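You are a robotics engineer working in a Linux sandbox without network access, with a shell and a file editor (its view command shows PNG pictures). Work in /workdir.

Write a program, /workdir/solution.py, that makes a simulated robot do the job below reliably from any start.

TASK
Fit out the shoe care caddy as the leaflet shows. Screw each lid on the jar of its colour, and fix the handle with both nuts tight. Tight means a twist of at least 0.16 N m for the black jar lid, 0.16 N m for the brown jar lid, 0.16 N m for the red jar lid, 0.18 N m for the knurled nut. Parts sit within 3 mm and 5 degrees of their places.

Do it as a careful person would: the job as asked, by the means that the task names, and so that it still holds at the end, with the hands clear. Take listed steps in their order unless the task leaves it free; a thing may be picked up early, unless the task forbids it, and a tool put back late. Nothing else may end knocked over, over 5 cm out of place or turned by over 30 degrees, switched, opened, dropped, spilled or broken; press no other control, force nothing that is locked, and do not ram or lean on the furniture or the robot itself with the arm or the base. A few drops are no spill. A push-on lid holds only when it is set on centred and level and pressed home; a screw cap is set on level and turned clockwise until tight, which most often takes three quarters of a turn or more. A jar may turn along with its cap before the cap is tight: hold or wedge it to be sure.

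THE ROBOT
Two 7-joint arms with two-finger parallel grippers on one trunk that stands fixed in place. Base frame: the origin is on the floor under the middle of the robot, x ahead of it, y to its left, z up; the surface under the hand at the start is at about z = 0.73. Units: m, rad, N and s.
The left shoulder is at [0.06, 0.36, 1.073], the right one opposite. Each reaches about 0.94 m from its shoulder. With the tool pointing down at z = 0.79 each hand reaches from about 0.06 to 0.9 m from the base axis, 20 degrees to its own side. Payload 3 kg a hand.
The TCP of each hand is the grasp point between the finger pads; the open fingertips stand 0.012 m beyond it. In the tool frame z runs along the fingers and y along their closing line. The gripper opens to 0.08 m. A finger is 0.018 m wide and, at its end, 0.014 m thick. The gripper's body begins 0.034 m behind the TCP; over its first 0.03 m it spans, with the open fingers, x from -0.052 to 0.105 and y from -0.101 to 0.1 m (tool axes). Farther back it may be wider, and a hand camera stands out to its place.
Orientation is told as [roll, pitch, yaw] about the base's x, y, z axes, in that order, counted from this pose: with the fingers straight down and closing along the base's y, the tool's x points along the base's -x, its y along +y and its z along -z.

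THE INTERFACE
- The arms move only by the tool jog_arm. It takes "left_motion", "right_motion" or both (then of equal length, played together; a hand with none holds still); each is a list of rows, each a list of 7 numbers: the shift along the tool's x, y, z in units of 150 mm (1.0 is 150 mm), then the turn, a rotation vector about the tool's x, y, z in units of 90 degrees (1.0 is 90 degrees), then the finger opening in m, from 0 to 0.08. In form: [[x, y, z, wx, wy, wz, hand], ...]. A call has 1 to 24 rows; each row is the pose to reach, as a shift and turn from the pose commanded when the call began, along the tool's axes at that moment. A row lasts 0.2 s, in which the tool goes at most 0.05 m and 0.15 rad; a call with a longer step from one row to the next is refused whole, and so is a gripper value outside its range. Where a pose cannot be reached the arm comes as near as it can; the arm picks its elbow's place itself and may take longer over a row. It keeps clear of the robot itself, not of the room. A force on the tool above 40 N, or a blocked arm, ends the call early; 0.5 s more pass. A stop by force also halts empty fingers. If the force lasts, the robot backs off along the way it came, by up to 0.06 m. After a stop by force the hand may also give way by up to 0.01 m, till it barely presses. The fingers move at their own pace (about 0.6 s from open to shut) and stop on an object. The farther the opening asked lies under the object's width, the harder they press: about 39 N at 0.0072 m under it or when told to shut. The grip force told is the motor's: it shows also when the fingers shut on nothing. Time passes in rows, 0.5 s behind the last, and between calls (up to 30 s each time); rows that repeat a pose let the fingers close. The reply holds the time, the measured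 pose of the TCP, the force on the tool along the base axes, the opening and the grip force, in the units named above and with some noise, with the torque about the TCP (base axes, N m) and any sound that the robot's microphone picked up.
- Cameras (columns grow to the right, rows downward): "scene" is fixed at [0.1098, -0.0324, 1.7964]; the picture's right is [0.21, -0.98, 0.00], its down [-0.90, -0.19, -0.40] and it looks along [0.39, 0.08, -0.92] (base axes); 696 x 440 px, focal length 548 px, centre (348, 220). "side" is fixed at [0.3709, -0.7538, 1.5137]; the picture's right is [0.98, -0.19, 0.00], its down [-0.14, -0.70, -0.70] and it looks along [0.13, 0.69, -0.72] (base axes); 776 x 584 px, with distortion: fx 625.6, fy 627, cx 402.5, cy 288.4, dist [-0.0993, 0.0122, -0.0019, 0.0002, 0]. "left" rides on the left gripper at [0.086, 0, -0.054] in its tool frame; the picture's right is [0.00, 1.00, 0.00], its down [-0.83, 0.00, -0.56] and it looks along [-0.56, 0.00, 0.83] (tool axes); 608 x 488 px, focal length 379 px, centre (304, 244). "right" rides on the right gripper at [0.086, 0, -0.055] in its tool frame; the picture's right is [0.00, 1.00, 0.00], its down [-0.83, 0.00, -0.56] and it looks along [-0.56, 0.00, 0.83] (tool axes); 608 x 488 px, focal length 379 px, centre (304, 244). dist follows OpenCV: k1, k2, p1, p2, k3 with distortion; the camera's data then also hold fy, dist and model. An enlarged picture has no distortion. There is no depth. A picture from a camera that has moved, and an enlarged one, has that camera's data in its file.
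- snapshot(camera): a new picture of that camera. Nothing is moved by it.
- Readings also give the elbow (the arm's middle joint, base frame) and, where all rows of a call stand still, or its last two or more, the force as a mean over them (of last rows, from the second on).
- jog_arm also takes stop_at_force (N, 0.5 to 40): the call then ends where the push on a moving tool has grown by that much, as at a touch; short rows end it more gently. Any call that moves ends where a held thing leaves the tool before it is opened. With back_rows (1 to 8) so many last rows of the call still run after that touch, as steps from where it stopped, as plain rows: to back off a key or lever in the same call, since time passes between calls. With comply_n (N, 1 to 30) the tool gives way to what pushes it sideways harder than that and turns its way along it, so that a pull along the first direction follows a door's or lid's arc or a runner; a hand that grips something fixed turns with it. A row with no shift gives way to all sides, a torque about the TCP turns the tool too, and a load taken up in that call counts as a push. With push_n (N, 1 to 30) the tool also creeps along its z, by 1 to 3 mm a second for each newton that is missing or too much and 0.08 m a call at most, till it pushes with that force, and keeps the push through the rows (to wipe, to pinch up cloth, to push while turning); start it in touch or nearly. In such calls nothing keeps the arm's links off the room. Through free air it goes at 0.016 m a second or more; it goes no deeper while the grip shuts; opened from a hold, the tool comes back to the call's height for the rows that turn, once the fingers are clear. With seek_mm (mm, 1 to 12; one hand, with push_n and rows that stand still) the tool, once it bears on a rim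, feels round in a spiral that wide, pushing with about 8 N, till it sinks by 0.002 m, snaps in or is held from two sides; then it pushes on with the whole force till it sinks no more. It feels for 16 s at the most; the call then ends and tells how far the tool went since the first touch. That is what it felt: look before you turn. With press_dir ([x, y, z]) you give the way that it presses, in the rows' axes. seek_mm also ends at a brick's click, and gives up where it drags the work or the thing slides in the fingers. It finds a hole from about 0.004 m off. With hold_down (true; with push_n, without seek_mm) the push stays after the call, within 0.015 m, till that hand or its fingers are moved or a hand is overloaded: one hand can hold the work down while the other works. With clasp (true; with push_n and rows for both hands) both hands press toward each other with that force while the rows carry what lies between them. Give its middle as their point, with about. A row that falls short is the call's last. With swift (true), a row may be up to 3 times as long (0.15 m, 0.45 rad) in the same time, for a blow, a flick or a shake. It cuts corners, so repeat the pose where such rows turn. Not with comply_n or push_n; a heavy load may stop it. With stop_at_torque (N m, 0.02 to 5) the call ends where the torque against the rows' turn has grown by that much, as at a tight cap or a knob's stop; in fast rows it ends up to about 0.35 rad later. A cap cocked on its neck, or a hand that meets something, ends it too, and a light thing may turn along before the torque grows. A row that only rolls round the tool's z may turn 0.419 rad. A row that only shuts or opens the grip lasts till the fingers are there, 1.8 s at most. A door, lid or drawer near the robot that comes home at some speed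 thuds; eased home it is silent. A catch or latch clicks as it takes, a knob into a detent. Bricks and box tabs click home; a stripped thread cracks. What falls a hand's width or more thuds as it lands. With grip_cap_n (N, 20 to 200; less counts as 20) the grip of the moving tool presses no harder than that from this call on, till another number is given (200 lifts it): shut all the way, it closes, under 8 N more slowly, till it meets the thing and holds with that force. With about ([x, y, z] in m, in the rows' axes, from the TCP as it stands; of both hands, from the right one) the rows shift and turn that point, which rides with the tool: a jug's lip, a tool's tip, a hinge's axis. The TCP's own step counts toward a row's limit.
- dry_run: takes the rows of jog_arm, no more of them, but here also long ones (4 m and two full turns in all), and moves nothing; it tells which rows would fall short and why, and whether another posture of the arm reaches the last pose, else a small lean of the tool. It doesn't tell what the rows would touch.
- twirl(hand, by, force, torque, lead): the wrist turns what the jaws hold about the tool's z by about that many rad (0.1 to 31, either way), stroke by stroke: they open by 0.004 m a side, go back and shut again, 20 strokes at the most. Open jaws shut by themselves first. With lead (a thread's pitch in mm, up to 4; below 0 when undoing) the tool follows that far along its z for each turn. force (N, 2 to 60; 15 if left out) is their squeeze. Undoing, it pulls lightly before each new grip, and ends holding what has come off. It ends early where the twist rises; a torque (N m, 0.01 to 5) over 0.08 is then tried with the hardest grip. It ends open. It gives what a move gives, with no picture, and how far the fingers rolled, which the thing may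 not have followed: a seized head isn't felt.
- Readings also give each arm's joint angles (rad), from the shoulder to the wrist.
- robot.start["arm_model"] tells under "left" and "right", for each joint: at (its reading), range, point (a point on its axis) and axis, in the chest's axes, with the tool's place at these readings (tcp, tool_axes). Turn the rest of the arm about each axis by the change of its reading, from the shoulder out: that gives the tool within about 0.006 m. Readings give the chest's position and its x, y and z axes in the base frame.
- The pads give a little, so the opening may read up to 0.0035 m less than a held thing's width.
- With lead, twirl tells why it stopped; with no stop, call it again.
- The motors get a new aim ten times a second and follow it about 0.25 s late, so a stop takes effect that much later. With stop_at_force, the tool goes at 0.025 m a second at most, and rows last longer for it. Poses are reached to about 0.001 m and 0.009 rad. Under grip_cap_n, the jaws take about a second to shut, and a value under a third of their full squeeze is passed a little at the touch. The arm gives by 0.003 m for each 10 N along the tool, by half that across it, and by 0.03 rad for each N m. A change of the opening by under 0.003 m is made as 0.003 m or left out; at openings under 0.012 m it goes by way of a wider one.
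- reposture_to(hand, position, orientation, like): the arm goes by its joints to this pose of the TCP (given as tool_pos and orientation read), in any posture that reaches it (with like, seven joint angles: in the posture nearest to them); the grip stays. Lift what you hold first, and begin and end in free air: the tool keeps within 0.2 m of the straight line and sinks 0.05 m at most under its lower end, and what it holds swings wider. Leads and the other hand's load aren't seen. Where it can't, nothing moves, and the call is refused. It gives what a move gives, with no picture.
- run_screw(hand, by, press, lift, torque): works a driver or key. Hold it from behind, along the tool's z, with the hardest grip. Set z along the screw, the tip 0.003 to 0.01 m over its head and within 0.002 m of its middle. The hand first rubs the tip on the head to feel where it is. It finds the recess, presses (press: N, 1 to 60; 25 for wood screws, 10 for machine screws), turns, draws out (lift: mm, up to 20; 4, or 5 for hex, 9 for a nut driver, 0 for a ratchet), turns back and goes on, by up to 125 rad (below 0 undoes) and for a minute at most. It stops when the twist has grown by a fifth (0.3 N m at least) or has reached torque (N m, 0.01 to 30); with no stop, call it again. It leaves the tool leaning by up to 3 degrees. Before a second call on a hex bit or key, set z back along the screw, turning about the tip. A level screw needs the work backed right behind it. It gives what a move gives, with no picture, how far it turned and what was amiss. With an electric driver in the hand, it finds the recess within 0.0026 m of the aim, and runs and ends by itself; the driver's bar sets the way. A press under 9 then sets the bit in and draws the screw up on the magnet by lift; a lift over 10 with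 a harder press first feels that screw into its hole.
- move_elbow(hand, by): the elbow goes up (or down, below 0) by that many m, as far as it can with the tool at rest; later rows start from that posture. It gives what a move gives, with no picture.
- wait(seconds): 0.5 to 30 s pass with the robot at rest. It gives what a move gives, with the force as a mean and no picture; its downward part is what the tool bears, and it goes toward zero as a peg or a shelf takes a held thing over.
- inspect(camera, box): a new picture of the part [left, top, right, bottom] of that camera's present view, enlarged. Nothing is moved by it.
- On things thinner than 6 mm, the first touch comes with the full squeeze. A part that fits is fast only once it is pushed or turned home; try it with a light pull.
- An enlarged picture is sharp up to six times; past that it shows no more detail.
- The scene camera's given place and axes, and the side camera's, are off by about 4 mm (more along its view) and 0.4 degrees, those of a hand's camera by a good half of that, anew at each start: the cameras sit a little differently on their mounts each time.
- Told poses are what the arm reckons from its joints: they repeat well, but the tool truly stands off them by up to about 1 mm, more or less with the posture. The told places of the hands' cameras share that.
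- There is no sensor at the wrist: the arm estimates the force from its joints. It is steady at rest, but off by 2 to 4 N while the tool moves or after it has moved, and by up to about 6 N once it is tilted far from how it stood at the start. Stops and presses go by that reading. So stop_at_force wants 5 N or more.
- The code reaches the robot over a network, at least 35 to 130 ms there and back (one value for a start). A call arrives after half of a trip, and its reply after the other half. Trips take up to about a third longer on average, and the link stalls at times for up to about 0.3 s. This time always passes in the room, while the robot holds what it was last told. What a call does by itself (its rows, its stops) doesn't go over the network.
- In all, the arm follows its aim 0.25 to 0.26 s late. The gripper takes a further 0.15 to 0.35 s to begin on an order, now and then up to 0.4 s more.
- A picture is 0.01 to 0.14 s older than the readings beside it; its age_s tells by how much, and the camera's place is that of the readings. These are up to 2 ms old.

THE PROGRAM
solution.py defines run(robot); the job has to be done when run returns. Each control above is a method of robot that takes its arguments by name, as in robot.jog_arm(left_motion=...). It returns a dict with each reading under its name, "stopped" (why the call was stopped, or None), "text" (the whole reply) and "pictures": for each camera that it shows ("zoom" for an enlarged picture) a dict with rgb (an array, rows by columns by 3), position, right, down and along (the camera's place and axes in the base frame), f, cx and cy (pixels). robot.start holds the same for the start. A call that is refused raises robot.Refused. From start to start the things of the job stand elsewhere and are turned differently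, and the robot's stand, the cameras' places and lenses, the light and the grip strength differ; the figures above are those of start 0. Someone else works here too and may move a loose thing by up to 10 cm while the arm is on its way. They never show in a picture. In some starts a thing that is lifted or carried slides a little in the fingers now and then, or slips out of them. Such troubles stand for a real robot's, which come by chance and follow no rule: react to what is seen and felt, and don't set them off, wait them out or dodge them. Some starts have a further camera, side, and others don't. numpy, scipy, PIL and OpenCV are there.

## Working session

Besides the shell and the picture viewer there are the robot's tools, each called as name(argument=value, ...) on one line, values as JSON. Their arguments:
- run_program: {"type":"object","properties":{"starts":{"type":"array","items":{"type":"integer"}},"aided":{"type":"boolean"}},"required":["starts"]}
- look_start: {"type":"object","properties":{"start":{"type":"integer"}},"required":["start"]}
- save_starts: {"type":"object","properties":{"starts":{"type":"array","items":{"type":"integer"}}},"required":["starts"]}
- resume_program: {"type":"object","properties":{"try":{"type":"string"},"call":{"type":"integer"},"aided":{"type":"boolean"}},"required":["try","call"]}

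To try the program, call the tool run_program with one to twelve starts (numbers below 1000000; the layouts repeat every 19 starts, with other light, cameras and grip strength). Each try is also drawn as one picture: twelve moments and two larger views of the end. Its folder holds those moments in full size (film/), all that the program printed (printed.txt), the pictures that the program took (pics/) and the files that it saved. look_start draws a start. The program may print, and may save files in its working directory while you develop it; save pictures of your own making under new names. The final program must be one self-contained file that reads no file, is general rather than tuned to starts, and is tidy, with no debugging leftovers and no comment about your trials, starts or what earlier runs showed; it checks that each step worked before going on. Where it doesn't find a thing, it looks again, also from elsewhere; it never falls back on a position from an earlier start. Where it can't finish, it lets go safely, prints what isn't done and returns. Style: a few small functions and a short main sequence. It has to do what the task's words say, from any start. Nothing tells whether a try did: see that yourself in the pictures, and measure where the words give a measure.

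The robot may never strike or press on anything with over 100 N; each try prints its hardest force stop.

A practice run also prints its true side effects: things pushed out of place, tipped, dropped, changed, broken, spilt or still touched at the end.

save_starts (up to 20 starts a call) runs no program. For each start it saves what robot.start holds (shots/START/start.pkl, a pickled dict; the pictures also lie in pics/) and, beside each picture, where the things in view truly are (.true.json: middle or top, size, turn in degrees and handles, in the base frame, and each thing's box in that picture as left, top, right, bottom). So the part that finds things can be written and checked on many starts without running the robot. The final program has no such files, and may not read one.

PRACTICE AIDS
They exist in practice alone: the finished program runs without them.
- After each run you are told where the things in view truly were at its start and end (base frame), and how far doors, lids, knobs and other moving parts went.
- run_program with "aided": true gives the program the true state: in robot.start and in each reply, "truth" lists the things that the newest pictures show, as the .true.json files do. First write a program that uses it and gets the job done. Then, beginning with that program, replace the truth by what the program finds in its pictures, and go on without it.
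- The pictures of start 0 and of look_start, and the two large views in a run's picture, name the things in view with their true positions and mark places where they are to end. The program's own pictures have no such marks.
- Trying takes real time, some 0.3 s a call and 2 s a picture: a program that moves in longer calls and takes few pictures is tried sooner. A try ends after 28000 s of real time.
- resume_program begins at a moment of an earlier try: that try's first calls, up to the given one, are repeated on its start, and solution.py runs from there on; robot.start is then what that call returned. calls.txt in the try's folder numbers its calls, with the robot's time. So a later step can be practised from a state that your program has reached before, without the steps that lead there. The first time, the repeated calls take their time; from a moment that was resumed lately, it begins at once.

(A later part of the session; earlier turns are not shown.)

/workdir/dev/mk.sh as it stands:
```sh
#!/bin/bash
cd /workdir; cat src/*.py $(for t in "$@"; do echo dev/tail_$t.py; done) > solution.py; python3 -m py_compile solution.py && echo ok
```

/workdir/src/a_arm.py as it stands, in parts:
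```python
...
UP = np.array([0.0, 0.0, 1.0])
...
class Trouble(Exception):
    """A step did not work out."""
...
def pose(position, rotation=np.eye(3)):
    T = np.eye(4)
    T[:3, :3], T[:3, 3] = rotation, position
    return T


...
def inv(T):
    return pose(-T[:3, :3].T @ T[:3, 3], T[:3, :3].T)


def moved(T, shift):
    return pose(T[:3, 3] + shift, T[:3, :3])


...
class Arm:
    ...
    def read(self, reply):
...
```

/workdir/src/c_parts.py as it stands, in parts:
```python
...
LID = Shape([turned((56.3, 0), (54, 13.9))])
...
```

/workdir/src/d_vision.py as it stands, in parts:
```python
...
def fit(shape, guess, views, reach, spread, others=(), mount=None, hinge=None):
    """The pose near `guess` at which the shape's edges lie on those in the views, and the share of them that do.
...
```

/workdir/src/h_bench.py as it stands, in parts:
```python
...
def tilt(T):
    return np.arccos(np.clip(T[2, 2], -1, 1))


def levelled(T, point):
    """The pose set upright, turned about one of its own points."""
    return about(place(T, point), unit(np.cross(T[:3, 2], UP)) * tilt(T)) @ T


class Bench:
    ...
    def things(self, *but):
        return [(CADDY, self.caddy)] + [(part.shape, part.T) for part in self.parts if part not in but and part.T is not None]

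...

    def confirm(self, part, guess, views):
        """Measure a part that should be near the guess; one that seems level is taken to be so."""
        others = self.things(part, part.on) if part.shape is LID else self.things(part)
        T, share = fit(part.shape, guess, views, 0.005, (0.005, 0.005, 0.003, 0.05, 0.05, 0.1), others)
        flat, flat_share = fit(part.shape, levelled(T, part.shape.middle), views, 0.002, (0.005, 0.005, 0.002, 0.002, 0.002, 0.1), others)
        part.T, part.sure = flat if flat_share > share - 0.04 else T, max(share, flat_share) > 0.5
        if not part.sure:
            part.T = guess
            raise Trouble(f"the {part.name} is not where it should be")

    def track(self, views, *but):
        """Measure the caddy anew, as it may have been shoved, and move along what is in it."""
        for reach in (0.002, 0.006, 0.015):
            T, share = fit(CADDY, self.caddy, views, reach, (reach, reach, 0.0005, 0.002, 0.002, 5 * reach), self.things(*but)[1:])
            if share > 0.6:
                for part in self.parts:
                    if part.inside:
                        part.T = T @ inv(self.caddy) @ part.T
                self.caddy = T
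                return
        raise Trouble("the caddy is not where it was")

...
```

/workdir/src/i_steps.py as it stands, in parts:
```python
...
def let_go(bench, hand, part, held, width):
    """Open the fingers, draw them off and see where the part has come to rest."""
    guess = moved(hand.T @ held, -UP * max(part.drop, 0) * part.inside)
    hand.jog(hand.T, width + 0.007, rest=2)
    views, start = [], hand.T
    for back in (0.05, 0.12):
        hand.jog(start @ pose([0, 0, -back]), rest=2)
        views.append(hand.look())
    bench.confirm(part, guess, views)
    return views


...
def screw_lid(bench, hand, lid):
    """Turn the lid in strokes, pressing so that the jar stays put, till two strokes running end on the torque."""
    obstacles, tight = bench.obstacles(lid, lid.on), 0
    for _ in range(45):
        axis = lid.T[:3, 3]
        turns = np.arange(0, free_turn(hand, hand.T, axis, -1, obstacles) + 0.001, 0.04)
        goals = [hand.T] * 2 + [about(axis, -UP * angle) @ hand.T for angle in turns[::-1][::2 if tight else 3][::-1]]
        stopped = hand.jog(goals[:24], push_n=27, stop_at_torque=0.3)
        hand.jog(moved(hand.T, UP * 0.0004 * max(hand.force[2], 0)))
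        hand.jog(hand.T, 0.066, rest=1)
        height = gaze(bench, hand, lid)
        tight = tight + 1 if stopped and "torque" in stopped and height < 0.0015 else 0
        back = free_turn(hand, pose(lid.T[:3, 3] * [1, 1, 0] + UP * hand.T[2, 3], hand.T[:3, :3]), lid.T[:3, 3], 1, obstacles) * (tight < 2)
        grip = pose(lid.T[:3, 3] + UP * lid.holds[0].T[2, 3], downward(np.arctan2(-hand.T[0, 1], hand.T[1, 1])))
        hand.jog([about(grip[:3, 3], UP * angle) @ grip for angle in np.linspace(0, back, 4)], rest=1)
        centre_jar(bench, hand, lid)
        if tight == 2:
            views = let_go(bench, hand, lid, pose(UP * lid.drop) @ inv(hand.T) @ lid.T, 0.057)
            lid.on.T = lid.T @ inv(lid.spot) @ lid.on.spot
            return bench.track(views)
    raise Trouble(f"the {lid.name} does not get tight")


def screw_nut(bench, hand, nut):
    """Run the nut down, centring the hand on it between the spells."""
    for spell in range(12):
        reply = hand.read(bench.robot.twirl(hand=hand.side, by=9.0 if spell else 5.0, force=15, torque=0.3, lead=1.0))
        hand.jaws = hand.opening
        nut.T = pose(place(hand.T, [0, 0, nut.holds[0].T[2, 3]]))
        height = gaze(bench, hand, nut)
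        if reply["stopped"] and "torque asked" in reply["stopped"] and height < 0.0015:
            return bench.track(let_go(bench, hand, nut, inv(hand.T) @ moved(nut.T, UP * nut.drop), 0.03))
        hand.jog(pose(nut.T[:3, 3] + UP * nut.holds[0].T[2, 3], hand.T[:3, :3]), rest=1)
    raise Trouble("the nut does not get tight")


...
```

View /workdir/start0/pics/000_scene.png

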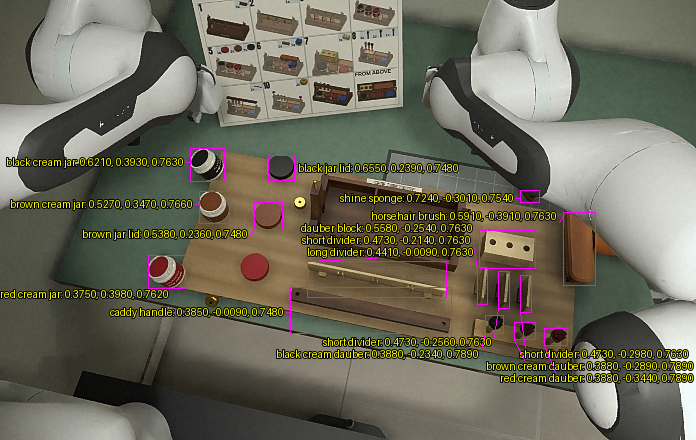

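```bash
cd /workdir; ls runs; ls runs/023_start30; ls runs/023_start30/film | head -20; cat dev/lab.py; sed -n 1,400p runs/023_start30/log.txt | cut -c1-190 | sed -n 60,220p
```

```text
002_start0
003_start0
004_start0
005_start0
005_start1
005_start10
005_start5
006_start0
006_start1
006_start2
006_start3
006_start4
006_start5
006_start6
006_start7
006_start8
006_start9
007_start0
008_start0
009_start1
009_start2
009_start3
009_start4
009_start5
009_start6
009_start7
009_start8
009_start9
010_start10
010_start11
010_start12
010_start13
010_start14
010_start15
010_start16
010_start17
010_start18
010_start4
010_start8
011_start0
012_start0
013_start0
014_start0
015_start0
016_start0
017_start0
018_start0
019_start0
020_start0
021_start23
022_start20
022_start26
022_start29
022_start30
022_start31
022_start32
022_start37
023_start30
calls.txt
film
film.png
log.txt
pics
printed.txt
solution.py
st
00_0s.png
01_12s.png
02_33s.png
03_44s.png
04_63s.png
05_77s.png
06_123s.png
07_139s.png
08_163s.png
09_186s.png
10_220s.png
11_244s.png
import glob, json, pickle, os, sys, time
from PIL import Image
for _f in sorted(glob.glob('/workdir/src/*.py')): exec(compile(open(_f).read(),_f,'exec'))
np.set_printoptions(precision=4,suppress=True,linewidth=170)
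def loadpic(path):
    path=path[:-4] if path.endswith('.png') else path
    c=json.load(open(path+'.json')); c['rgb']=np.array(Image.open(path+'.png').convert('RGB')); return c
def survey(s):
    d=glob.glob(f'/workdir/runs/0*_start{s}/survey.pkl')
    if not d: return None
    log=pickle.load(open(d[0],'rb'))
    for l in log: l[2]['rgb']=cv2.imdecode(l[2]['rgb'],1)
    return log
def draw(view,items,scale=1.5,gamma=0.7,color=(0,255,255),others=()):
    im=cv2.resize(view.levels[0],None,fx=scale,fy=scale,interpolation=cv2.INTER_CUBIC); im=(255*(np.clip(im,0,255)/255.)**gamma).astype(np.uint8)
    for shape,T in items:
        i=shape.contour(place(inv(T),view.T[:3,3])); P=place(T,shape.points[i]); P=P[view.shows(P,others)]
        for u,v in (view.pixels(P)+.5)*scale-.5: cv2.circle(im,(int(u*16),int(v*16)),14,color,-1,cv2.LINE_AA,4)
    return im
def tile(ims,cols,out):
    h=max(i.shape[0] for i in ims); w=max(i.shape[1] for i in ims); W=np.zeros((h*((len(ims)+cols-1)//cols),w*cols,3),np.uint8)
    for k,i in enumerate(ims): W[h*(k//cols):h*(k//cols)+i.shape[0],w*(k%cols):w*(k%cols)+i.shape[1]]=i
    Image.fromarray(W).save(out)
def calibrated(s):
    """views of a survey with corrections, caddy pose, truth"""
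    f=f'/workdir/dev/cache_{s}.pkl'; log=survey(s)
    if not log: return None
    if not os.path.exists(f):
        ld=[t for t in log[0][-1] if t['name']=='long divider'][0]['centre']; out={}
        for side in ('right','left'):
            vs=[View(l[2],screens=[(fingers(80),l[3])]) for l in log if l[0]==side and l[1]=='caddy']
            T,sh=fit(CADDY,pose([ld[0]+.127,ld[1],.741]),vs,.003,(.01,.01,.004,.004,.004,.03),mount=(.002,.004)); assert sh>.75
            out[side]=(inv(vs[0].told)@vs[0].T,T)
        pickle.dump(out,open(f,'wb'))
    out=pickle.load(open(f,'rb')); vs=[]
    for l in log:
        v=View(l[2],out[l[0]][0],[(fingers(80),l[3])]); v.side,v.tag=l[0],l[1]; vs.append(v)
    return vs,out['right'][1],log[0][-1]
 #54 jog_a l t=71 [530.6 -38.1 976.5] [ 0.   0.1 -2.4] F [ 0  2 -1] op=79.9  
 #55 look left
   fit CADDY n=5 r=4 share=0.55 [-0.9 -0.4 -0.1  5.7 -3.   1.3]
   fit CADDY n=5 r=3 share=0.84 [ 1.2  0.7  0.2 -3.6  3.9 -1.1]
 #56 repos l t=77 [ 401.4  129.5 1050.9] [-0.  -0.   1.1] F [0 2 1] op=79.9  
 #57 jog_a l t=78 [ 402.6  128.7 1050.4] [0.  0.  1.1] F [-1  1  1] op=79.9  
 #58 look left
 #59 repos l t=80 [ 425.2  221.4 1066.9] [ 0.    0.25 -0.  ] F [2 2 3] op=79.9  
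 #60 jog_a l t=82 [ 425.5  221.  1066.5] [0.   0.25 0.  ] F [2 2 3] op=79.9  
 #61 look left
 #62 repos l t=83 [ 345.4  220.9 1050.7] [0. 0. 0.] F [0 1 1] op=79.9  
 #63 jog_a l t=84 [ 345.3  221.9 1050.2] [-0.01  0.    0.  ] F [0 1 2] op=79.9  
 #64 look left
 #65 repos l t=87 [ 411.4  316.6 1050.8] [-0.  -0.  -1.2] F [0 1 1] op=79.9  
 #66 jog_a l t=88 [ 411.6  317.3 1050.4] [ 0.  -0.  -1.2] F [0 1 1] op=79.9  
 #67 look left
 #68 repos l t=90 [ 501.1  268.9 1059. ] [ 0.   0.1 -2.4] F [-1  2  1] op=79.9  
 #69 jog_a l t=91 [ 501.9  270.1 1058.8] [ 0.    0.1  -2.39] F [-1  2  0] op=79.9  
 #70 look left
  locate handle 0.86 [-200.  -31.    7.] [0.01 0.   1.  ] 5s
  locate long divider 0.85 [-127.   -0.   22.] [ 0.01 -0.    1.  ] 11s
  locate brush 0.87 [  95. -355.   23.] [0.   0.01 1.  ] 1s
  locate dauber block 0.85 [ -83. -369.   23.] [-0.    0.01  1.  ] 0s
  locate black dauber 0.77 [-180. -225.   48.] [ 0.   -0.01  1.  ] 7s
  locate brown dauber 0.77 [-180. -280.   49.] [ 0.01 -0.01  1.  ] 0s
  locate red dauber 0.78 [-180. -335.   49.] [ 0.   -0.01  1.  ] 0s
  locate sponge 0.63 [ 136. -181.   19.] [ 0.18 -0.01  0.98] 3s
  locate short divider 0.78 [ -95. -206.   22.] [0.01 0.02 1.  ] 1s
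  locate short divider 0.76 [ -95. -248.   22.] [0.   0.01 1.  ] 0s
  locate short divider 0.80 [ -95. -290.   22.] [-0.    0.01  1.  ] 0s
  locate black jar 0.75 [ 59. 344.  25.] [0.   0.02 1.  ] 0s
  locate brown jar 0.79 [-38. 356.  25.] [-0.01  0.01  1.  ] 0s
  locate red jar 0.82 [-130.  377.   25.] [-0.01 -0.01  1.  ] 0s
  locate black lid 0.80 [123. 133.   3.] [0.24 0.   0.97] 0s
  locate brown lid 0.87 [-31. 244.   7.] [-0.02  0.01  1.  ] 0s
  locate red lid 0.85 [-182.  223.    7.] [-0.  0.  1.] 0s
  locate nut 0.76 [-203.  378.    7.] [-0.02  0.01  1.  ] 0s
  locate nut 0.76 [-189.  286.    7.] [-0.05  0.01  1.  ] 0s
STATE 70 long divider
== long divider left direct=True cost=1.5 hold=0.00 take [ -125.    -0.    44.    -9.    11. -1573.] put [    4.    -0.    50.    -1.     3. -1573.] 0s
 #71 jog_a l t=123 [ 501.9  270.1 1058.9] [ 0.    0.1  -2.39] F [-1  1  0] op=19.0  
 #72 repos l t=126 [394.4 -59.4 970. ] [-0.02  0.   -1.57] F [0 2 0] op=19.0  
 #73 jog_a l t=127 [394.3 -58.8 904.6] [-0.01  0.   -1.58] F [0 3 2] op=19.0  
 #74 look left
 #75 jog_a l t=128 [393.5 -58.9 844.2] [-0.01  0.   -1.57] F [0 2 1] op=19.0  
 #76 look left
   fit LONG n=2 r=5 share=0.89 [  0.6  -0.1  -0.1  -1.8 -11.6  -1.1]
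   fit LONG n=2 r=2 share=0.89 [-0.   0.   0.  -0.1  0.6 -0. ]
 #77 jog_a l t=130 [392.8 -59.1 810.2] [ 0.    0.   -1.57] F [-1  2  1] op=19.0  
 #78 jog_a l t=131 [392.8 -59.  783.8] [ 0.    0.   -1.58] F [0 1 1] op=19.0 {'stop_at_force': 8} 
 #79 jog_a l t=133 [392.8 -59.  783.9] [ 0.    0.   -1.58] F [0 1 1] op=4.6  
 #80 look left
   fit LONG n=1 r=2 share=0.88 [ 0.1  0.2 -0.1 -2.5 -0.7  2.9]
   fit LONG n=1 r=6 share=0.78 [-10.6  -0.9   1.6  20.  -34.3   7.7]
 #81 jog_a l t=135 [392.2 -57.8 943.4] [ 0.    0.   -1.58] F [-1  2  1] op=4.6  
 #82 jog_a l t=137 [523.  -58.7 944.3] [-0.01  0.   -1.33] F [0 2 1] op=4.6  
 #83 look left
 #84 jog_a l t=139 [521.7 -58.7 827.6] [-0.    0.   -1.32] F [ 0  2 -1] op=4.6  
 #85 look left
   fit LONG n=1 r=2 share=0.89 [ 0.1  0.   0.  -0.   0.5  1.9]
   fit LONG n=1 r=6 share=0.86 [ 0.6  0.1  0.4 -1.5 15.1  2.3]
   fit CADDY n=2 r=2 share=0.88 [-0.  -0.2  0.1  0.5 -1.4 -0.5]
 #86 jog_a l t=140 [521.3 -59.6 828.4] [ 0.    0.   -1.57] F [-1  2  0] op=4.6  
 #87 jog_a l t=141 [522.  -59.4 828.3] [ 0.    0.   -1.57] F [-1  1  0] op=4.6  
 #88 jog_a l t=142 [522.  -59.3 828.1] [ 0.   -0.   -1.58] F [-1  1  0] op=4.6  
 #89 jog_a l t=145 [521.7 -59.4 791.8] [-0.01  0.   -1.57] F [0 0 3] op=4.6 {'stop_at_force': 10} 
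 #90 jog_a l t=146 [521.2 -59.1 790.7] [-0.01  0.   -1.57] F [0 1 0] op=12.5  
 #91 jog_a l t=148 [521.  -59.  840.9] [-0.01  0.   -1.57] F [-1  2  0] op=12.5  
 #92 look left
 #93 jog_a l t=149 [522.3 -59.2 911.3] [-0.01  0.   -1.57] F [0 2 0] op=12.5  
 #94 look left
   fit LONG n=2 r=5 share=0.88 [  0.2   0.2   0.4  -2.7 -11.3  -0.2]
   fit LONG n=2 r=2 share=0.88 [-0.1 -0.1 -0.2  0.1 -0.4 -0.2]
   fit CADDY n=2 r=2 share=0.80 [ 0.  -0.2  0.2  0.5 -1.1 -0.2]
## long divider: 0.3 mm and 0.2 degrees off its place
STATE 94 short divider
== short divider right direct=True cost=2.2 hold=0.46 take [  -87.  -205.    43.  -246.   -27. -3132.] put [ -38.   68.   50.    2. -150.   -3.] 1s
 #95 jog_a l t=152 [521.8 -59.1 969. ] [-0.    0.   -1.57] F [-1  2 -1] op=79.7  
 #96 repos l t=154 [ 419.7  340.1 1250.3] [ 0. -0.  0.] F [1 1 0] op=79.7  
 #97 jog_a l t=155 [ 419.7  339.5 1249.8] [0. 0. 0.] F [1 1 1] op=79.7  
 #98 jog_a r t=157 [ 330.2 -659.2 1120.2] [ 0. -0.  0.] F [ 3 -1  1] op=19.0  
 #99 repos r t=161 [ 449.6 -262.2  969.8] [ 0.02 -0.16  3.14] F [2 0 0] op=19.0  
 #100 jog_a r t=162 [ 449.8 -262.7  903.2] [ 0.01 -0.16 -3.14] F [1 0 2] op=19.0  
 #101 look right
 #102 jog_a r t=163 [ 440.4 -263.4  842.7] [ 0.02 -0.16 -3.14] F [1 0 0] op=19.0  
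 #103 look right
   fit SHORT n=2 r=5 share=0.79 [  1.1   0.5   1.   15.2 -15.   -1.8]
   fit SHORT n=2 r=2 share=0.79 [-0.2 -0.  -0.2 -0.7 -0.1 -0.3]
 #104 jog_a r t=164 [ 435.  -264.8  810. ] [-0.   -0.14  3.14] F [1 0 1] op=19.0  
 #105 jog_a r t=166 [ 431.3 -264.   785.1] [-0.   -0.15 -3.14] F [ 1 -1 -1] op=19.0 {'stop_at_force': 8} 
 #106 jog_a r t=168 [ 431.3 -264.   785.2] [-0.   -0.15 -3.14] F [ 2 -1 -1] op=4.3  
 #107 look right
   fit SHORT n=1 r=2 share=0.82 [ 0.3  0.   0.4 -2.9  2.1 -1.8]
   fit SHORT n=1 r=6 share=0.77 [  1.8  -0.   -2.5  -9.3 -21.2  -3.5]
 #108 jog_a r t=170 [ 431.3 -263.6  944.4] [-0.   -0.15 -3.14] F [4 0 0] op=4.3  
 #109 jog_a r t=175 [482.1  -3.2 944.1] [-0.03 -0.15  0.14] F [1 0 0] op=4.3  
 #110 jog_a r t=177 [481.3   9.8 943.7] [-0.01 -0.16  0.  ] F [ 1 -2  0] op=4.3  
 #111 look right
 #112 jog_a r t=178 [479.2   9.5 837.9] [-0.   -0.16  0.  ] F [1 0 0] op=4.3  
 #113 look right
   fit SHORT n=1 r=2 share=0.78 [ 0.2 -0.1 -0.3 -0.8  0.4 -2.3]
   fit SHORT n=1 r=6 share=0.76 [ 2.4 -0.1 -2.8 -3.5 -9.8 -6.8]
   fit CADDY n=2 r=2 share=0.84 [-0.   0.  -0.6 -2.9  0.7  0.2]
 #114 jog_a r t=180 [480.    9.6 829.1] [-0.   -0.16  0.  ] F [2 0 1] op=4.3  
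 #115 jog_a r t=181 [480.1  10.7 829. ] [-0.01 -0.15 -0.  ] F [ 1 -1  0] op=4.3  
 #116 jog_a r t=182 [479.    9.9 828.9] [-0.01 -0.16  0.  ] F [ 2 -1  0] op=4.3  
 #117 jog_a r t=184 [479.  10. 793.] [-0.   -0.16  0.  ] F [ 1 -1  6] op=4.3 {'stop_at_force': 10} 
 #118 jog_a r t=186 [478.8  10.1 793.1] [-0.   -0.16  0.  ] F [ 1 -1  1] op=12.5  
 #119 jog_a r t=187 [472.    9.9 839.9] [-0.   -0.15  0.  ] F [ 0 -2  0] op=12.5  
 #120 look right
 #121 jog_a r t=189 [460.   10.3 911.1] [-0.   -0.16  0.  ] F [ 1 -1  0] op=12.5  
 #122 look right
   fit SHORT n=2 r=5 share=0.82 [-3.8  0.4  3.6 11.1 13.7  2.9]
   fit SHORT n=2 r=2 share=0.78 [-0.8 -0.3  1.8  0.6  0.1 -0.6]
   fit CADDY n=2 r=2 share=0.77 [-0.5 -0.2 -0.   1.1  0.9 -0.3]
## short divider: 7.7 mm and 0.3 degrees off its place
STATE 122 short divider
== short divider right direct=True cost=1.6 hold=0.00 take [ -95. -247.   42.    0.   18. 3140.] put [-31.  -1.  48.   1.   2.  -3.] 0s
 #123 jog_a r t=190 [459.3  10.4 971. ] [-0.   -0.16  0.  ] F [ 3 -1 -1] op=19.4  
 #124 repos r t=196 [ 422.4 -304.8  970.2] [0.01 0.   3.14] F [2 0 0] op=19.4  
 #125 jog_a r t=198 [ 421.8 -306.1  903.2] [ 0.01 -0.    3.14] F [1 0 0] op=19.4  
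 #126 look right
 #127 jog_a r t=199 [ 423.3 -305.7  843.8] [ 0.01 -0.    3.14] F [ 2 -1  1] op=19.4  
 #128 look right
   fit SHORT n=2 r=5 share=0.83 [ 0.6  0.2  2.2  2.6 21.2  4.6]
   fit SHORT n=2 r=2 share=0.80 [ 1.   0.1  0.7 -1.8  0.  -2.1]
 #129 jog_a r t=200 [ 425.1 -306.1  811.1] [ 0.   -0.    3.14] F [0 0 1] op=19.4  
 #130 jog_a r t=202 [ 425.1 -306.5  785. ] [-0.    0.   -3.13] F [ 1 -2  0] op=19.4 {'stop_at_force': 8} 
 #131 jog_a r t=204 [ 424.9 -306.5  785.1] [-0.    0.01 -3.13] F [ 1 -2  1] op=4.3  
 #132 look right
   fit SHORT n=1 r=2 share=0.74 [ 1.  -0.3 -0.3  4.1 -0.1 -3.3]
   fit SHORT n=1 r=6 share=0.74 [  2.8  -0.3   0.4  10.9  34.  -10.3]
 #133 jog_a r t=206 [ 425.4 -305.8  942. ] [-0.    0.01 -3.13] F [2 0 0] op=4.3  
 #134 jog_a r t=207 [ 452.1 -258.4  941.6] [-0.   -0.    2.45] F [ 0 -1 -1] op=0.0  stopped in row 7 (right hand): the held thing left the tool; the commanded pose is now the measured one he
## the short divider did not get there: stopped in row 7 (right hand): the held thing left the tool; the commanded pose is now the measured one
 #135 repos r t=213 [ 434.4 -224.2  970.3] [-0.  -0.  -1.1] F [ 2 -1 -2] op=0.0  
 #136 jog_a r t=214 [ 434.6 -224.3  949.7] [ 0.   0.  -1.1] F [1 0 1] op=0.0  
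 #137 look right
 #138 repos r t=217 [ 506.9 -258.2  970.2] [0.  0.5 0. ] F [1 0 0] op=0.0  
 #139 jog_a r t=218 [ 506.5 -258.4  950.2] [ 0.   0.5 -0. ] F [0 0 0] op=0.0  
 #140 look right
 #141 repos r t=220 [ 413.6 -258.6  970.4] [0. 0. 0.] F [ 1 -1  0] op=0.0  
 #142 jog_a r t=221 [ 413.7 -257.2  949.6] [ 0. -0.  0.] F [ 0 -1  1] op=0.0  
 #143 look right
 #144 repos r t=223 [ 437.7 -294.5  969.6] [ 0.  -0.   1.2] F [ 1 -1 -1] op=0.0  
 #145 jog_a r t=224 [ 436.8 -294.2  950.6] [ 0.  -0.   1.2] F [0 0 0] op=0.0  
 #146 look right
 #147 repos r t=227 [ 466.1 -271.2  970.2] [0.  0.1 2.4] F [ 1 -1  0] op=0.0  
 #148 jog_a r t=228 [ 466.  -272.3  950.7] [-0.01  0.1   2.4 ] F [ 2 -1  0] op=0.0  
 #149 look right
  locate short divider 0.82 [ -22. -188.    3.] [-1.    0.05 -0.  ] 7s
## no hand can take the short divider as it lies
## no hand can take the short divider as it lies
## no hand can take the short divider as it lies
## no hand can take the short divider as it lies
## no hand can take the short divider as it lies
## Stopping: the short divider could not be fitted. Not done: short divider, short divider, black jar, brown jar, red jar, black lid, brown lid, red lid, sponge, brush, dauber block, black d
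 #150 jog_a r t=241 [ 466.3 -272.4  970.2] [-0.01  0.1   2.4 ] F [1 0 0] op=79.4  
 #151 repos r t=243 [ 329.5 -660.  1120.2] [0. 0. 0.] F [ 2  0 -1] op=79.4  
 #152 jog_a r t=244 [ 330.  -660.  1119.9] [-0.  0.  0.] F [2 0 0] op=79.4  
```

```bash
cd /workdir; python3 - <<'E'
import re
p='src/h_bench.py'; s=open(p).read()
a=s.index('    def confirm('); b=s.index('    def track(')
s=s[:a]+'''    def confirm(self, part, guess, views):
        """Measure a part near a guess, whose height and tilt stand unless the views plainly tell otherwise."""
        others = self.things(part, part.on) if part.shape is LID else self.things(part)
        guess = levelled(guess, part.shape.middle) if tilt(guess) < 0.05 else guess
        firm = fit(part.shape, guess, views, 0.005, (0.005, 0.005, 0.0002, 0.002, 0.002, 0.1), others)
        free = fit(part.shape, guess, views, 0.005, (0.005, 0.005, 0.003, 0.05, 0.05, 0.1), others)
        T, share = free if free[1] > firm[1] + 0.07 else firm
        part.sure = share > 0.5
        part.T = T if part.sure else guess
        if not part.sure:
            raise Trouble(f"the {part.name} is not where it should be")

'''+s[b:]
open(p,'w').write(s)
p='src/i_steps.py'; s=open(p).read()
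s=s.replace('''    guess = moved(hand.T @ held, -UP * max(part.drop, 0) * part.inside)
''','''    guess = hand.T @ held
    guess[2, 3] = (bench.caddy @ part.spot if part.inside else bench.board)[2, 3]
''')
s=s.replace("pose(UP * lid.drop) @ inv(hand.T) @ lid.T","inv(hand.T) @ lid.T").replace("inv(hand.T) @ moved(nut.T, UP * nut.drop)","inv(hand.T) @ nut.T")
open(p,'w').write(s)
E
dev/mk.sh log; ls dev/resume.txt 2>/dev/null
```

```text
ok
```

run_program(starts=[38,40])

```text
start 38: the program ran to its end; ended at 364 s after 271 calls; force stops 0; side effects: none; picture: runs/024_start38/film.png
truly, at the start (base frame, m): long divider middle [0.441, -0.009, 0.763], turned -90.0 degrees; short divider middle [0.473, -0.214, 0.763], turned -90.0 degrees; short divider middle [0.473, -0.256, 0.763], turned -90.0 degrees; short divider middle [0.473, -0.298, 0.763], turned -90.0 degrees; black cream jar middle [0.621, 0.393, 0.763], turned 10.0 degrees; black cream dauber middle [0.388, -0.234, 0.789], turned -90.0 degrees; brown cream jar middle [0.527, 0.347, 0.766], turned -124.0 degrees; brown cream dauber middle [0.388, -0.289, 0.789], turned -90.0 degrees; red cream jar middle [0.375, 0.398, 0.762], turned -29.0 degrees; red cream dauber middle [0.388, -0.344, 0.789], turned -90.0 degrees; dauber block middle [0.558, -0.254, 0.763], turned -90.0 degrees; shine sponge middle [0.724, -0.301, 0.754], turned 131.0 degrees; horsehair brush middle [0.591, -0.391, 0.763], turned -175.0 degrees; caddy handle middle [0.385, -0.009, 0.748], turned -90.0 degrees; black jar lid middle [0.655, 0.239, 0.748], turned -113.0 degrees; brown jar lid middle [0.538, 0.236, 0.748], turned -90.0 degrees
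truly, at the end (base frame, m): long divider middle [0.567, -0.008, 0.771], turned -90.0 degrees; short divider middle [0.535, 0.061, 0.771], turned 90.0 degrees; short divider middle [0.535, -0.008, 0.771], turned -90.0 degrees; short divider middle [0.473, -0.298, 0.763], turned -90.0 degrees; black cream jar middle [0.621, 0.393, 0.763], turned 10.0 degrees; black cream dauber middle [0.388, -0.234, 0.789], turned -90.0 degrees; brown cream jar middle [0.527, 0.347, 0.766], turned -124.0 degrees; brown cream dauber middle [0.388, -0.289, 0.789], turned -90.0 degrees; red cream jar middle [0.375, 0.398, 0.761], turned -29.0 degrees; red cream dauber middle [0.388, -0.344, 0.789], turned -90.0 degrees; dauber block middle [0.558, -0.254, 0.763], turned -90.0 degrees; shine sponge middle [0.724, -0.301, 0.754], turned 131.0 degrees; horsehair brush middle [0.591, -0.391, 0.763], turned -175.0 degrees; caddy handle middle [0.385, -0.009, 0.748], turned -90.0 degrees; black jar lid middle [0.655, 0.239, 0.748], turned -113.0 degrees; brown jar lid middle [0.538, 0.236, 0.748], turned -90.0 degrees
                            ~~~~~~~~^^^^^^^^^^^^^^
  File "solution.py", line 135, in jog
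    self.read(self.robot.jog_arm(**{self.side + "_motion": rows}, **options))
              ~~~~~~~~~~~~~~~~~~^^^^^^^^^^^^^^^^^^^^^^^^^^^^^^^^^^^^^^^^^^^^
  File "solution.py", line 1133, in call
    try: r=getattr(s.r,k)(**a)
           ~~~~~~~~~~~~~~^^^^^
           ~~~~~~~~~~~~^^
Refused: row 1 steps farther than a row can; nothing moved

276s; long divider: 0.1/0.4 | short divider: 0.9/0.2 | the short divider does not go in | the short divider does not go in | short divider: 0.5/0.3 | the fingers met something on their way to the short divider | row 1 steps farther than a row can; nothing moved | row 1 steps farther than a row can; nothing moved | row 1 steps farther than a row can; nothing moved | row 1 steps farther than a row can; nothing moved | row 1 steps farther than a row can; nothing moved | Stopping: the short divider could not be fitted. Not done: short divider, black jar, brown

start 40: the program ran to its end; ended at 493 s after 333 calls; force stops 0; side effects: none; picture: runs/024_start40/film.png
truly, at the start (base frame, m): long divider middle [0.391, 0.041, 0.763], turned -90.0 degrees; short divider middle [0.423, -0.164, 0.763], turned -90.0 degrees; short divider middle [0.423, -0.206, 0.763], turned -90.0 degrees; short divider middle [0.423, -0.248, 0.763], turned -90.0 degrees; black cream jar middle [0.649, 0.39, 0.76], turned -2.0 degrees; black cream dauber middle [0.338, -0.184, 0.789], turned -90.0 degrees; brown cream jar middle [0.476, 0.407, 0.766], turned -166.0 degrees; brown cream dauber middle [0.338, -0.239, 0.789], turned -90.0 degrees; red cream jar middle [0.379, 0.365, 0.766], turned -4.0 degrees; red cream dauber middle [0.338, -0.294, 0.789], turned -90.0 degrees; dauber block middle [0.592, -0.16, 0.763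], turned -170.0 degrees; shine sponge middle [0.677, -0.058, 0.754], turned 63.0 degrees; horsehair brush middle [0.573, -0.299, 0.763], turned 127.0 degrees; caddy handle middle [0.335, 0.041, 0.748], turned -90.0 degrees; black jar lid middle [0.626, 0.274, 0.747], turned -95.0 degrees; brown jar lid middle [0.515, 0.263, 0.748], turned -172.0 degrees
truly, at the end (base frame, m): long divider middle [0.52, 0.041, 0.771], turned -90.0 degrees; short divider middle [0.487, 0.11, 0.771], turned 90.0 degrees; short divider middle [0.488, 0.04, 0.771], turned 90.0 degrees; short divider middle [0.488, -0.028, 0.771], turned 90.0 degrees; black cream jar middle [0.483, 0.146, 0.774], turned -106.0 degrees; black cream dauber middle [0.338, -0.184, 0.789], turned -90.0 degrees; brown cream jar middle [0.487, 0.075, 0.774], turned -137.0 degrees; brown cream dauber middle [0.338, -0.239, 0.789], turned -90.0 degrees; red cream jar middle [0.487, 0.006, 0.774], turned -110.0 degrees; red cream dauber middle [0.338, -0.294, 0.789], turned -90.0 degrees; dauber block middle [0.592, -0.16, 0.763], turned -170.0 degrees; shine sponge middle [0.677, -0.058, 0.754], turned 63.0 degrees; horsehair brush middle [0.573, -0.299, 0.763], turned 127.0 degrees; caddy handle middle [0.335, 0.041, 0.748], turned -90.0 degrees; black jar lid middle [0.483, 0.146, 0.8], turned 135.0 degrees; brown jar lid middle [0.515, 0.263, 0.748], turned -172.0 degrees
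                            ~~~~~~~~^^^^^^^^^^^^^^
  File "solution.py", line 135, in jog
    self.read(self.robot.jog_arm(**{self.side + "_motion": rows}, **options))
              ~~~~~~~~~~~~~~~~~~^^^^^^^^^^^^^^^^^^^^^^^^^^^^^^^^^^^^^^^^^^^^
  File "solution.py", line 1133, in call
    try: r=getattr(s.r,k)(**a)
           ~~~~~~~~~~~~~~^^^^^
           ~~~~~~~~~~~~^^
Refused: row 1 steps farther than a row can; nothing moved

374s; long divider: 0.4/0.0 | short divider: 0.8/0.4 | short divider: 1.0/0.5 | short divider: 0.4/0.4 | black jar: 0.1/0.1 | brown jar: 0.4/0.1 | red jar: 0.8/0.0 | the black lid has come off | row 1 steps farther than a row can; nothing moved | row 1 steps farther than a row can; nothing moved | row 1 steps farther than a row can; nothing moved | row 1 steps farther than a row can; nothing moved | row 1 steps farther than a row can; nothing moved | Stopping: the black lid could not be fitted. Not done: black lid, brown lid, red lid, spon
```

```bash
cd /workdir; grep -n "STATE" runs/024_start38/log.txt; awk '/STATE 1[12][0-9]/{p=1} p' runs/024_start38/log.txt | cut -c1-170 | grep -v "look \(right\|left\)" | head -120
```

```text
98:STATE 70 long divider
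135:STATE 94 short divider
176:STATE 122 short divider
343:STATE 238 short divider
STATE 122 short divider
== short divider right direct=True cost=1.5 hold=0.00 take [  -95.  -247.    43.     2.    18. -3138.] put [  -30.     0.    48.     6.     1. -3141.] 0s
 #123 jog_a r t=189 [511.9  59.5 969.7] [ 0.   -0.16 -0.  ] F [ 0  0 -1] op=19.4  
 #124 repos r t=195 [ 473.4 -257.7  970. ] [-0.02  0.   -3.13] F [0 0 1] op=19.4  
 #125 jog_a r t=196 [ 473.8 -257.9  903.3] [-0.01 -0.01 -3.14] F [0 0 1] op=19.4  
 #127 jog_a r t=197 [ 473.  -257.1  843.5] [-0.01  0.   -3.14] F [-1 -1  0] op=19.4  
   fit SHORT n=2 r=5 share=0.78 [  0.2  -0.6   0.    1.    0.1 -15.7]
   fit SHORT n=2 r=5 share=0.78 [  2.4  -0.6   3.3   5.7  -6.4 -12.2]
 #129 jog_a r t=199 [ 474.  -255.6  807.7] [-0.    0.    3.13] F [-1  0  0] op=19.4  
 #130 jog_a r t=200 [ 473.7 -256.9  783. ] [-0.    0.    3.12] F [ 0 -2  1] op=19.4 {'stop_at_force': 8} 
 #131 jog_a r t=202 [ 473.7 -256.9  783.1] [-0.    0.    3.12] F [-1 -1  1] op=4.5  
   fit SHORT n=1 r=2 share=0.81 [-0.   0.8  0.   4.9  0.4  1.8]
   fit SHORT n=1 r=6 share=0.84 [ 3.1  0.7  1.2  9.8 57.5  2.7]
 #133 jog_a r t=204 [ 474.  -256.2  942.6] [-0.    0.    3.12] F [0 0 1] op=4.4  
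 #134 jog_a r t=207 [538.   -8.7 941.6] [ 0.01 -0.    3.14] F [-1  0  0] op=4.3  
 #136 jog_a r t=209 [538.6  -7.8 835.8] [0.   0.01 3.14] F [ 0 -1 -1] op=4.3  
   fit SHORT n=1 r=2 share=0.89 [ 1.4  0.2 -0.   0.4 -0.1  0.1]
   fit SHORT n=1 r=6 share=0.86 [ 3.1  0.2  0.8 -0.3 32.7  2.1]
   fit CADDY n=2 r=2 share=0.81 [-0.5 -0.5  0.1  0.4  1.1  0.8]
 #138 jog_a r t=210 [537.1  -8.2 827.1] [0.   0.   3.14] F [-2  0  0] op=4.3  
 #139 jog_a r t=211 [536.6  -9.3 826.8] [0.   0.   3.13] F [-1 -1  0] op=4.3  
 #140 jog_a r t=212 [536.9  -8.1 826.8] [0.   0.   3.14] F [-1 -1  1] op=4.3  
 #141 jog_a r t=214 [537.2  -8.4 793.8] [ 0.   -0.   -3.14] F [ 0 -2  2] op=4.3 {'stop_at_force': 10} stopped in row 9 (right hand): the force on the tool changed by as m
 #142 jog_a r t=216 [536.5  -8.5 834.9] [ 0.   -0.    3.13] F [-1  0  0] op=4.3  
   fit SHORT n=1 r=2 share=0.88 [ 0.3  0.1 -0.1 -2.2 -1.1  1.3]
   fit SHORT n=1 r=6 share=0.87 [  0.6   0.1  -1.3  -2.2 -14.1   1.5]
   fit CADDY n=1 r=2 share=0.85 [-0.8 -0.   0.2 -0.4  0.4  0.5]
 #144 jog_a r t=217 [535.6  -8.3 827. ] [ 0.    0.   -3.14] F [0 1 0] op=4.3  
 #145 jog_a r t=218 [535.5  -8.3 827.5] [0.   0.01 3.14] F [0 0 1] op=4.3  
 #146 jog_a r t=219 [535.5  -8.3 827.5] [0.   0.01 3.14] F [0 0 1] op=4.3  
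 #147 jog_a r t=222 [535.7  -8.3 793.4] [0.   0.01 3.14] F [-1  0  0] op=4.3 {'stop_at_force': 10} stopped in row 9 (right hand): the force on the tool changed by as much
 #148 jog_a r t=223 [535.   -8.3 835.5] [0.   0.01 3.14] F [ 0 -1  0] op=4.3  
   fit SHORT n=1 r=2 share=0.86 [ 0.1  0.1 -0.2 -1.9 -1.4  0.6]
   fit SHORT n=1 r=6 share=0.83 [ 1.4  0.1  0.5 -4.2 22.5  3.2]
   fit CADDY n=1 r=2 share=0.89 [-1.3  0.3  0.  -0.4  0.3 -0.8]
 #150 jog_a r t=224 [533.8  -8.3 826.8] [ 0.    0.   -3.14] F [-1 -1  1] op=4.3  
 #151 jog_a r t=225 [534.2  -7.9 827.2] [0.01 0.   3.14] F [-1  0  0] op=4.3  
 #152 jog_a r t=226 [534.2  -8.  827.1] [-0.   -0.   -3.14] F [-2  0  0] op=4.3  
 #153 jog_a r t=227 [534.5  -7.9 824.7] [-0.   -0.01 -3.14] F [-1 -1  0] op=4.3 {'stop_at_force': 10} stopped in row 3 (right hand): the force on the tool changed by as m
 #154 jog_a r t=228 [533.1  -8.7 834.6] [0.   0.01 3.14] F [-2 -1  1] op=4.3  
 #156 jog_a r t=230 [532.6  -8.4 943.1] [0.   0.01 3.14] F [-1 -1  0] op=4.3  
 #157 jog_a r t=233 [ 473.8 -256.3  942.4] [0.   0.   3.12] F [-1  0 -1] op=4.3  
 #159 jog_a r t=235 [ 473.3 -256.4  823.6] [ 0.01 -0.    3.12] F [-1  0  0] op=4.3  
   fit SHORT n=2 r=2 share=0.80 [-0.4  0.5 -0.2 -2.8  0.4  0.9]
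   fit SHORT n=2 r=6 share=0.80 [  0.1   0.5   1.1  -5.3 -24.1   2.7]
 #161 jog_a r t=238 [ 474.4 -255.3  786.4] [-0.   -0.    3.13] F [-2 -2  1] op=4.3 {'stop_at_force': 10} stopped in row 10 (right hand): the force on the tool changed by 
 #162 jog_a r t=239 [ 474.4 -255.3  786.4] [-0.   -0.    3.13] F [-2 -1  1] op=12.3  
 #163 jog_a r t=240 [ 474.3 -255.4  836.7] [-0.   -0.    3.13] F [ 0 -2  0] op=12.3  
 #165 jog_a r t=242 [ 474.7 -255.2  906. ] [-0.   -0.    3.13] F [ 0 -1  0] op=12.3  
   fit SHORT n=2 r=5 share=0.82 [1.  0.1 0.  0.9 0.1 0.6]
   fit SHORT n=2 r=5 share=0.85 [ 0.3  0.2  0.1  3.1 13.4  2.2]
## the short divider does not go in
 #167 jog_a r t=244 [ 474.7 -255.1  906. ] [-0.   -0.    3.13] F [ 0 -1  0] op=20.3  
 #168 jog_a r t=245 [ 474.7 -255.4  970.5] [-0.   -0.    3.13] F [-1  0  0] op=20.3  
== short divider right direct=True cost=1.5 hold=0.00 take [ -94. -247.   42.    0.   -1. 3132.] put [  -33.     0.    49.     3.     0. -3140.] 0s
 #169 jog_a r t=246 [ 474.6 -255.3  970.4] [-0.   -0.    3.13] F [-2  0  1] op=20.3  
 #170 repos r t=246 [ 474.5 -256.3  970.3] [-0.   -0.    3.13] F [0 0 1] op=20.3  
 #171 jog_a r t=248 [ 475.2 -256.1  901.9] [-0.   -0.    3.13] F [-1 -1  0] op=20.3  
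 #173 jog_a r t=249 [ 475.1 -255.9  842.6] [0.   0.   3.14] F [0 0 1] op=20.3  
   fit SHORT n=2 r=5 share=0.80 [-0.2 -0.3  0.  -0.3  0.1  0.7]
   fit SHORT n=2 r=5 share=0.80 [ 0.7 -0.3  1.5 -0.7 -4.   0.1]
 #175 jog_a r t=250 [ 474.4 -257.1  808. ] [ 0.   -0.    3.13] F [-1 -1  2] op=20.3  
 #176 jog_a r t=252 [ 474.5 -255.3  782.3] [ 0.   -0.    3.14] F [0 0 1] op=20.3 {'stop_at_force': 8} 
 #177 jog_a r t=254 [ 474.4 -255.3  782.3] [ 0.   -0.    3.14] F [0 0 1] op=4.4  
   fit SHORT n=1 r=2 share=0.79 [ 0.9  0.1 -0.2 -0.   1.7 -3.4]
   fit SHORT n=1 r=6 share=0.82 [  7.2   0.3   0.5  -6.9 100.4  -0.2]
 #179 jog_a r t=256 [ 474.2 -255.6  942.6] [ 0.   -0.    3.14] F [ 0 -2  1] op=4.4  
 #180 jog_a r t=259 [535.4  -7.7 942.4] [-0.   -0.   -3.14] F [-1  0  0] op=4.4  
 #182 jog_a r t=261 [535.2  -8.5 835.2] [ 0.    0.   -3.14] F [ 0 -1  1] op=4.4  
   fit SHORT n=1 r=2 share=0.83 [ 0.9 -0.  -0.3 -1.2 -0.  -1.2]
   fit SHORT n=1 r=6 share=0.84 [ 2.4 -0.  -2.3 -1.5 23.3 -1.5]
   fit CADDY n=2 r=2 share=0.84 [-0.4  0.   0.1  0.5  0.2 -1. ]
 #184 jog_a r t=262 [533.8  -8.1 825.8] [-0.   -0.    3.14] F [-1 -1  1] op=4.4  
 #185 jog_a r t=263 [533.9  -8.2 826.9] [-0.   -0.    3.14] F [ 0 -2  0] op=4.4  
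 #186 jog_a r t=264 [533.5  -8.1 826.7] [0.   0.   3.14] F [-1  0  0] op=4.4  
 #187 jog_a r t=265 [534.2  -8.1 820.1] [0.   0.   3.14] F [-1 -1  0] op=4.5 {'stop_at_force': 10} stopped in row 4 (right hand): the force on the tool changed by as much
 #188 jog_a r t=266 [533.2  -8.5 835.3] [-0.   -0.   -3.14] F [-1 -1  0] op=4.4  
   fit SHORT n=1 r=2 share=0.78 [ 0.4  0.1  0.  -1.2  0.   0.1]
   fit SHORT n=1 r=6 share=0.79 [ 1.5  0.1  1.3 -2.8 15.1  2. ]
   fit CADDY n=1 r=2 share=0.87 [ 0.3 -0.1 -0.1 -0.5 -0.1  1.1]
 #190 jog_a r t=268 [533.3  -8.3 826.4] [-0.   -0.    3.14] F [-2 -1  1] op=4.4  
 #191 jog_a r t=269 [533.4  -8.3 826.5] [-0.   -0.   -3.14] F [-1 -2  1] op=4.4  
 #192 jog_a r t=270 [533.4  -7.5 826.6] [0.   0.   3.14] F [-1 -1  1] op=4.4  
 #193 jog_a r t=271 [534.2  -7.8 815.6] [0.   0.   3.14] F [-1  0  0] op=4.6 {'stop_at_force': 10} stopped in row 5 (right hand): the force on the tool changed by as much
 #194 jog_a r t=272 [532.6  -8.3 835.4] [-0.   -0.    3.14] F [ 0 -1  0] op=4.6  
   fit SHORT n=1 r=2 share=0.73 [ 0.1 -0.   0.  -0.2 -0.2  1.6]
   fit SHORT n=1 r=6 share=0.71 [  1.   -0.    2.3  -2.4 -24.    5.2]
   fit CADDY n=1 r=2 share=0.87 [-0.3 -0.1 -0.2 -0.4  0.   0.5]
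 #196 jog_a r t=274 [532.4  -8.2 826.7] [ 0.    0.   -3.13] F [0 0 1] op=4.6  
 #197 jog_a r t=275 [533.8  -7.8 826.6] [-0.01 -0.   -3.13] F [0 0 1] op=4.6  
 #198 jog_a r t=276 [533.4  -8.5 826.6] [0.   0.   3.14] F [-1  0  0] op=4.6  
 #199 jog_a r t=277 [534.2  -8.8 812.9] [0.   0.   3.14] F [-1  0  0] op=4.6 {'stop_at_force': 10} stopped in row 5 (right hand): the force on the tool changed by as much
 #200 jog_a r t=278 [532.2  -7.5 835.5] [-0.   -0.   -3.13] F [-1  0  0] op=4.6  
 #202 jog_a r t=280 [532.3  -8.  941.6] [-0.   -0.   -3.13] F [-1  0  0] op=4.6  
 #203 jog_a r t=283 [ 474.3 -254.7  942.7] [ 0.   -0.    3.13] F [ 0 -1  0] op=4.6  
 #205 jog_a r t=285 [ 473.8 -255.8  822.1] [ 0.   -0.    3.13] F [-1 -1  0] op=4.6  
   fit SHORT n=2 r=2 share=0.62 [-1.  -0.3 -0.3  1.  -0.8  2.2]
   fit SHORT n=2 r=6 share=0.60 [ -1.8   0.4   1.1 -16.1 -10.1   8.6]
 #207 jog_a r t=288 [ 474.7 -255.7  788.1] [ 0.   -0.    3.13] F [0 0 1] op=4.6 {'stop_at_force': 10} stopped in row 9 (right hand): the force on the tool changed by as m
 #208 jog_a r t=289 [ 474.7 -255.7  788.1] [ 0.   -0.    3.14] F [ 0 -1  1] op=11.6  
 #209 jog_a r t=290 [ 474.5 -255.7  837.8] [ 0.   -0.    3.14] F [-1  0  0] op=11.6  
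 #211 jog_a r t=292 [ 474.1 -255.3  908.3] [ 0.   -0.    3.14] F [-1 -1  0] op=11.6  
   fit SHORT n=2 r=5 share=0.75 [-3.3 -0.5 -0.   0.2 -0.  15.8]
   fit SHORT n=2 r=5 share=0.73 [-3.4 -0.4 -0.8  1.   0.8 15. ]
## the short divider does not go in
 #213 jog_a r t=294 [ 474.2 -255.2  908.3] [ 0.   -0.    3.14] F [-1 -1  0] op=19.6  
 #214 jog_a r t=295 [ 474.8 -254.7  970.8] [0.   0.   3.14] F [ 0 -1  0] op=19.6  
== short divider right direct=True cost=1.5 hold=0.00 take [  -97.  -248.    42.     2.     4. -3138.] put [  -33.    -0.    49.     3.    -0. -3140.] 0s
 #215 jog_a r t=296 [ 474.8 -254.6  970.5] [ 0.   -0.    3.14] F [ 0 -1  0] op=19.6  
 #216 repos r t=296 [ 471.6 -257.4  970. ] [ 0.   -0.   -3.14] F [-2 -1  0] op=19.6  
 #217 jog_a r t=298 [ 470.6 -255.9  903. ] [-0.01  0.   -3.13] F [-1  1  0] op=19.6  
 #219 jog_a r t=299 [ 472.  -257.2  842.5] [ 0.    0.   -3.13] F [-1  0  1] op=19.6  
   fit SHORT n=2 r=5 share=0.86 [-4.2  0.1  0.   1.2  0.1 -1. ]
   fit SHORT n=2 r=5 share=0.86 [-3.9  0.2  0.9  4.3  3.8 -1. ]
 #221 jog_a r t=300 [ 467.  -255.9  808. ] [0.   0.   3.14] F [-1 -1  0] op=19.6  
 #222 jog_a r t=302 [ 466.9 -256.4  781.7] [ 0.    0.   -3.14] F [-1  0  0] op=19.6 {'stop_at_force': 8} 
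 #223 jog_a r t=304 [ 467.  -256.7  781.7] [-0.01 -0.   -3.14] F [ 0 -1  1] op=4.4  
   fit SHORT n=1 r=2 share=0.82 [0.7 0.4 0.  5.7 1.1 0.8]
   fit SHORT n=1 r=6 share=0.90 [ 0.7  0.4  1.2 13.  17.8 -4.3]
 #225 jog_a r t=306 [ 466.7 -256.8  944.1] [-0.01 -0.   -3.14] F [-1 -1  0] op=4.4  
```

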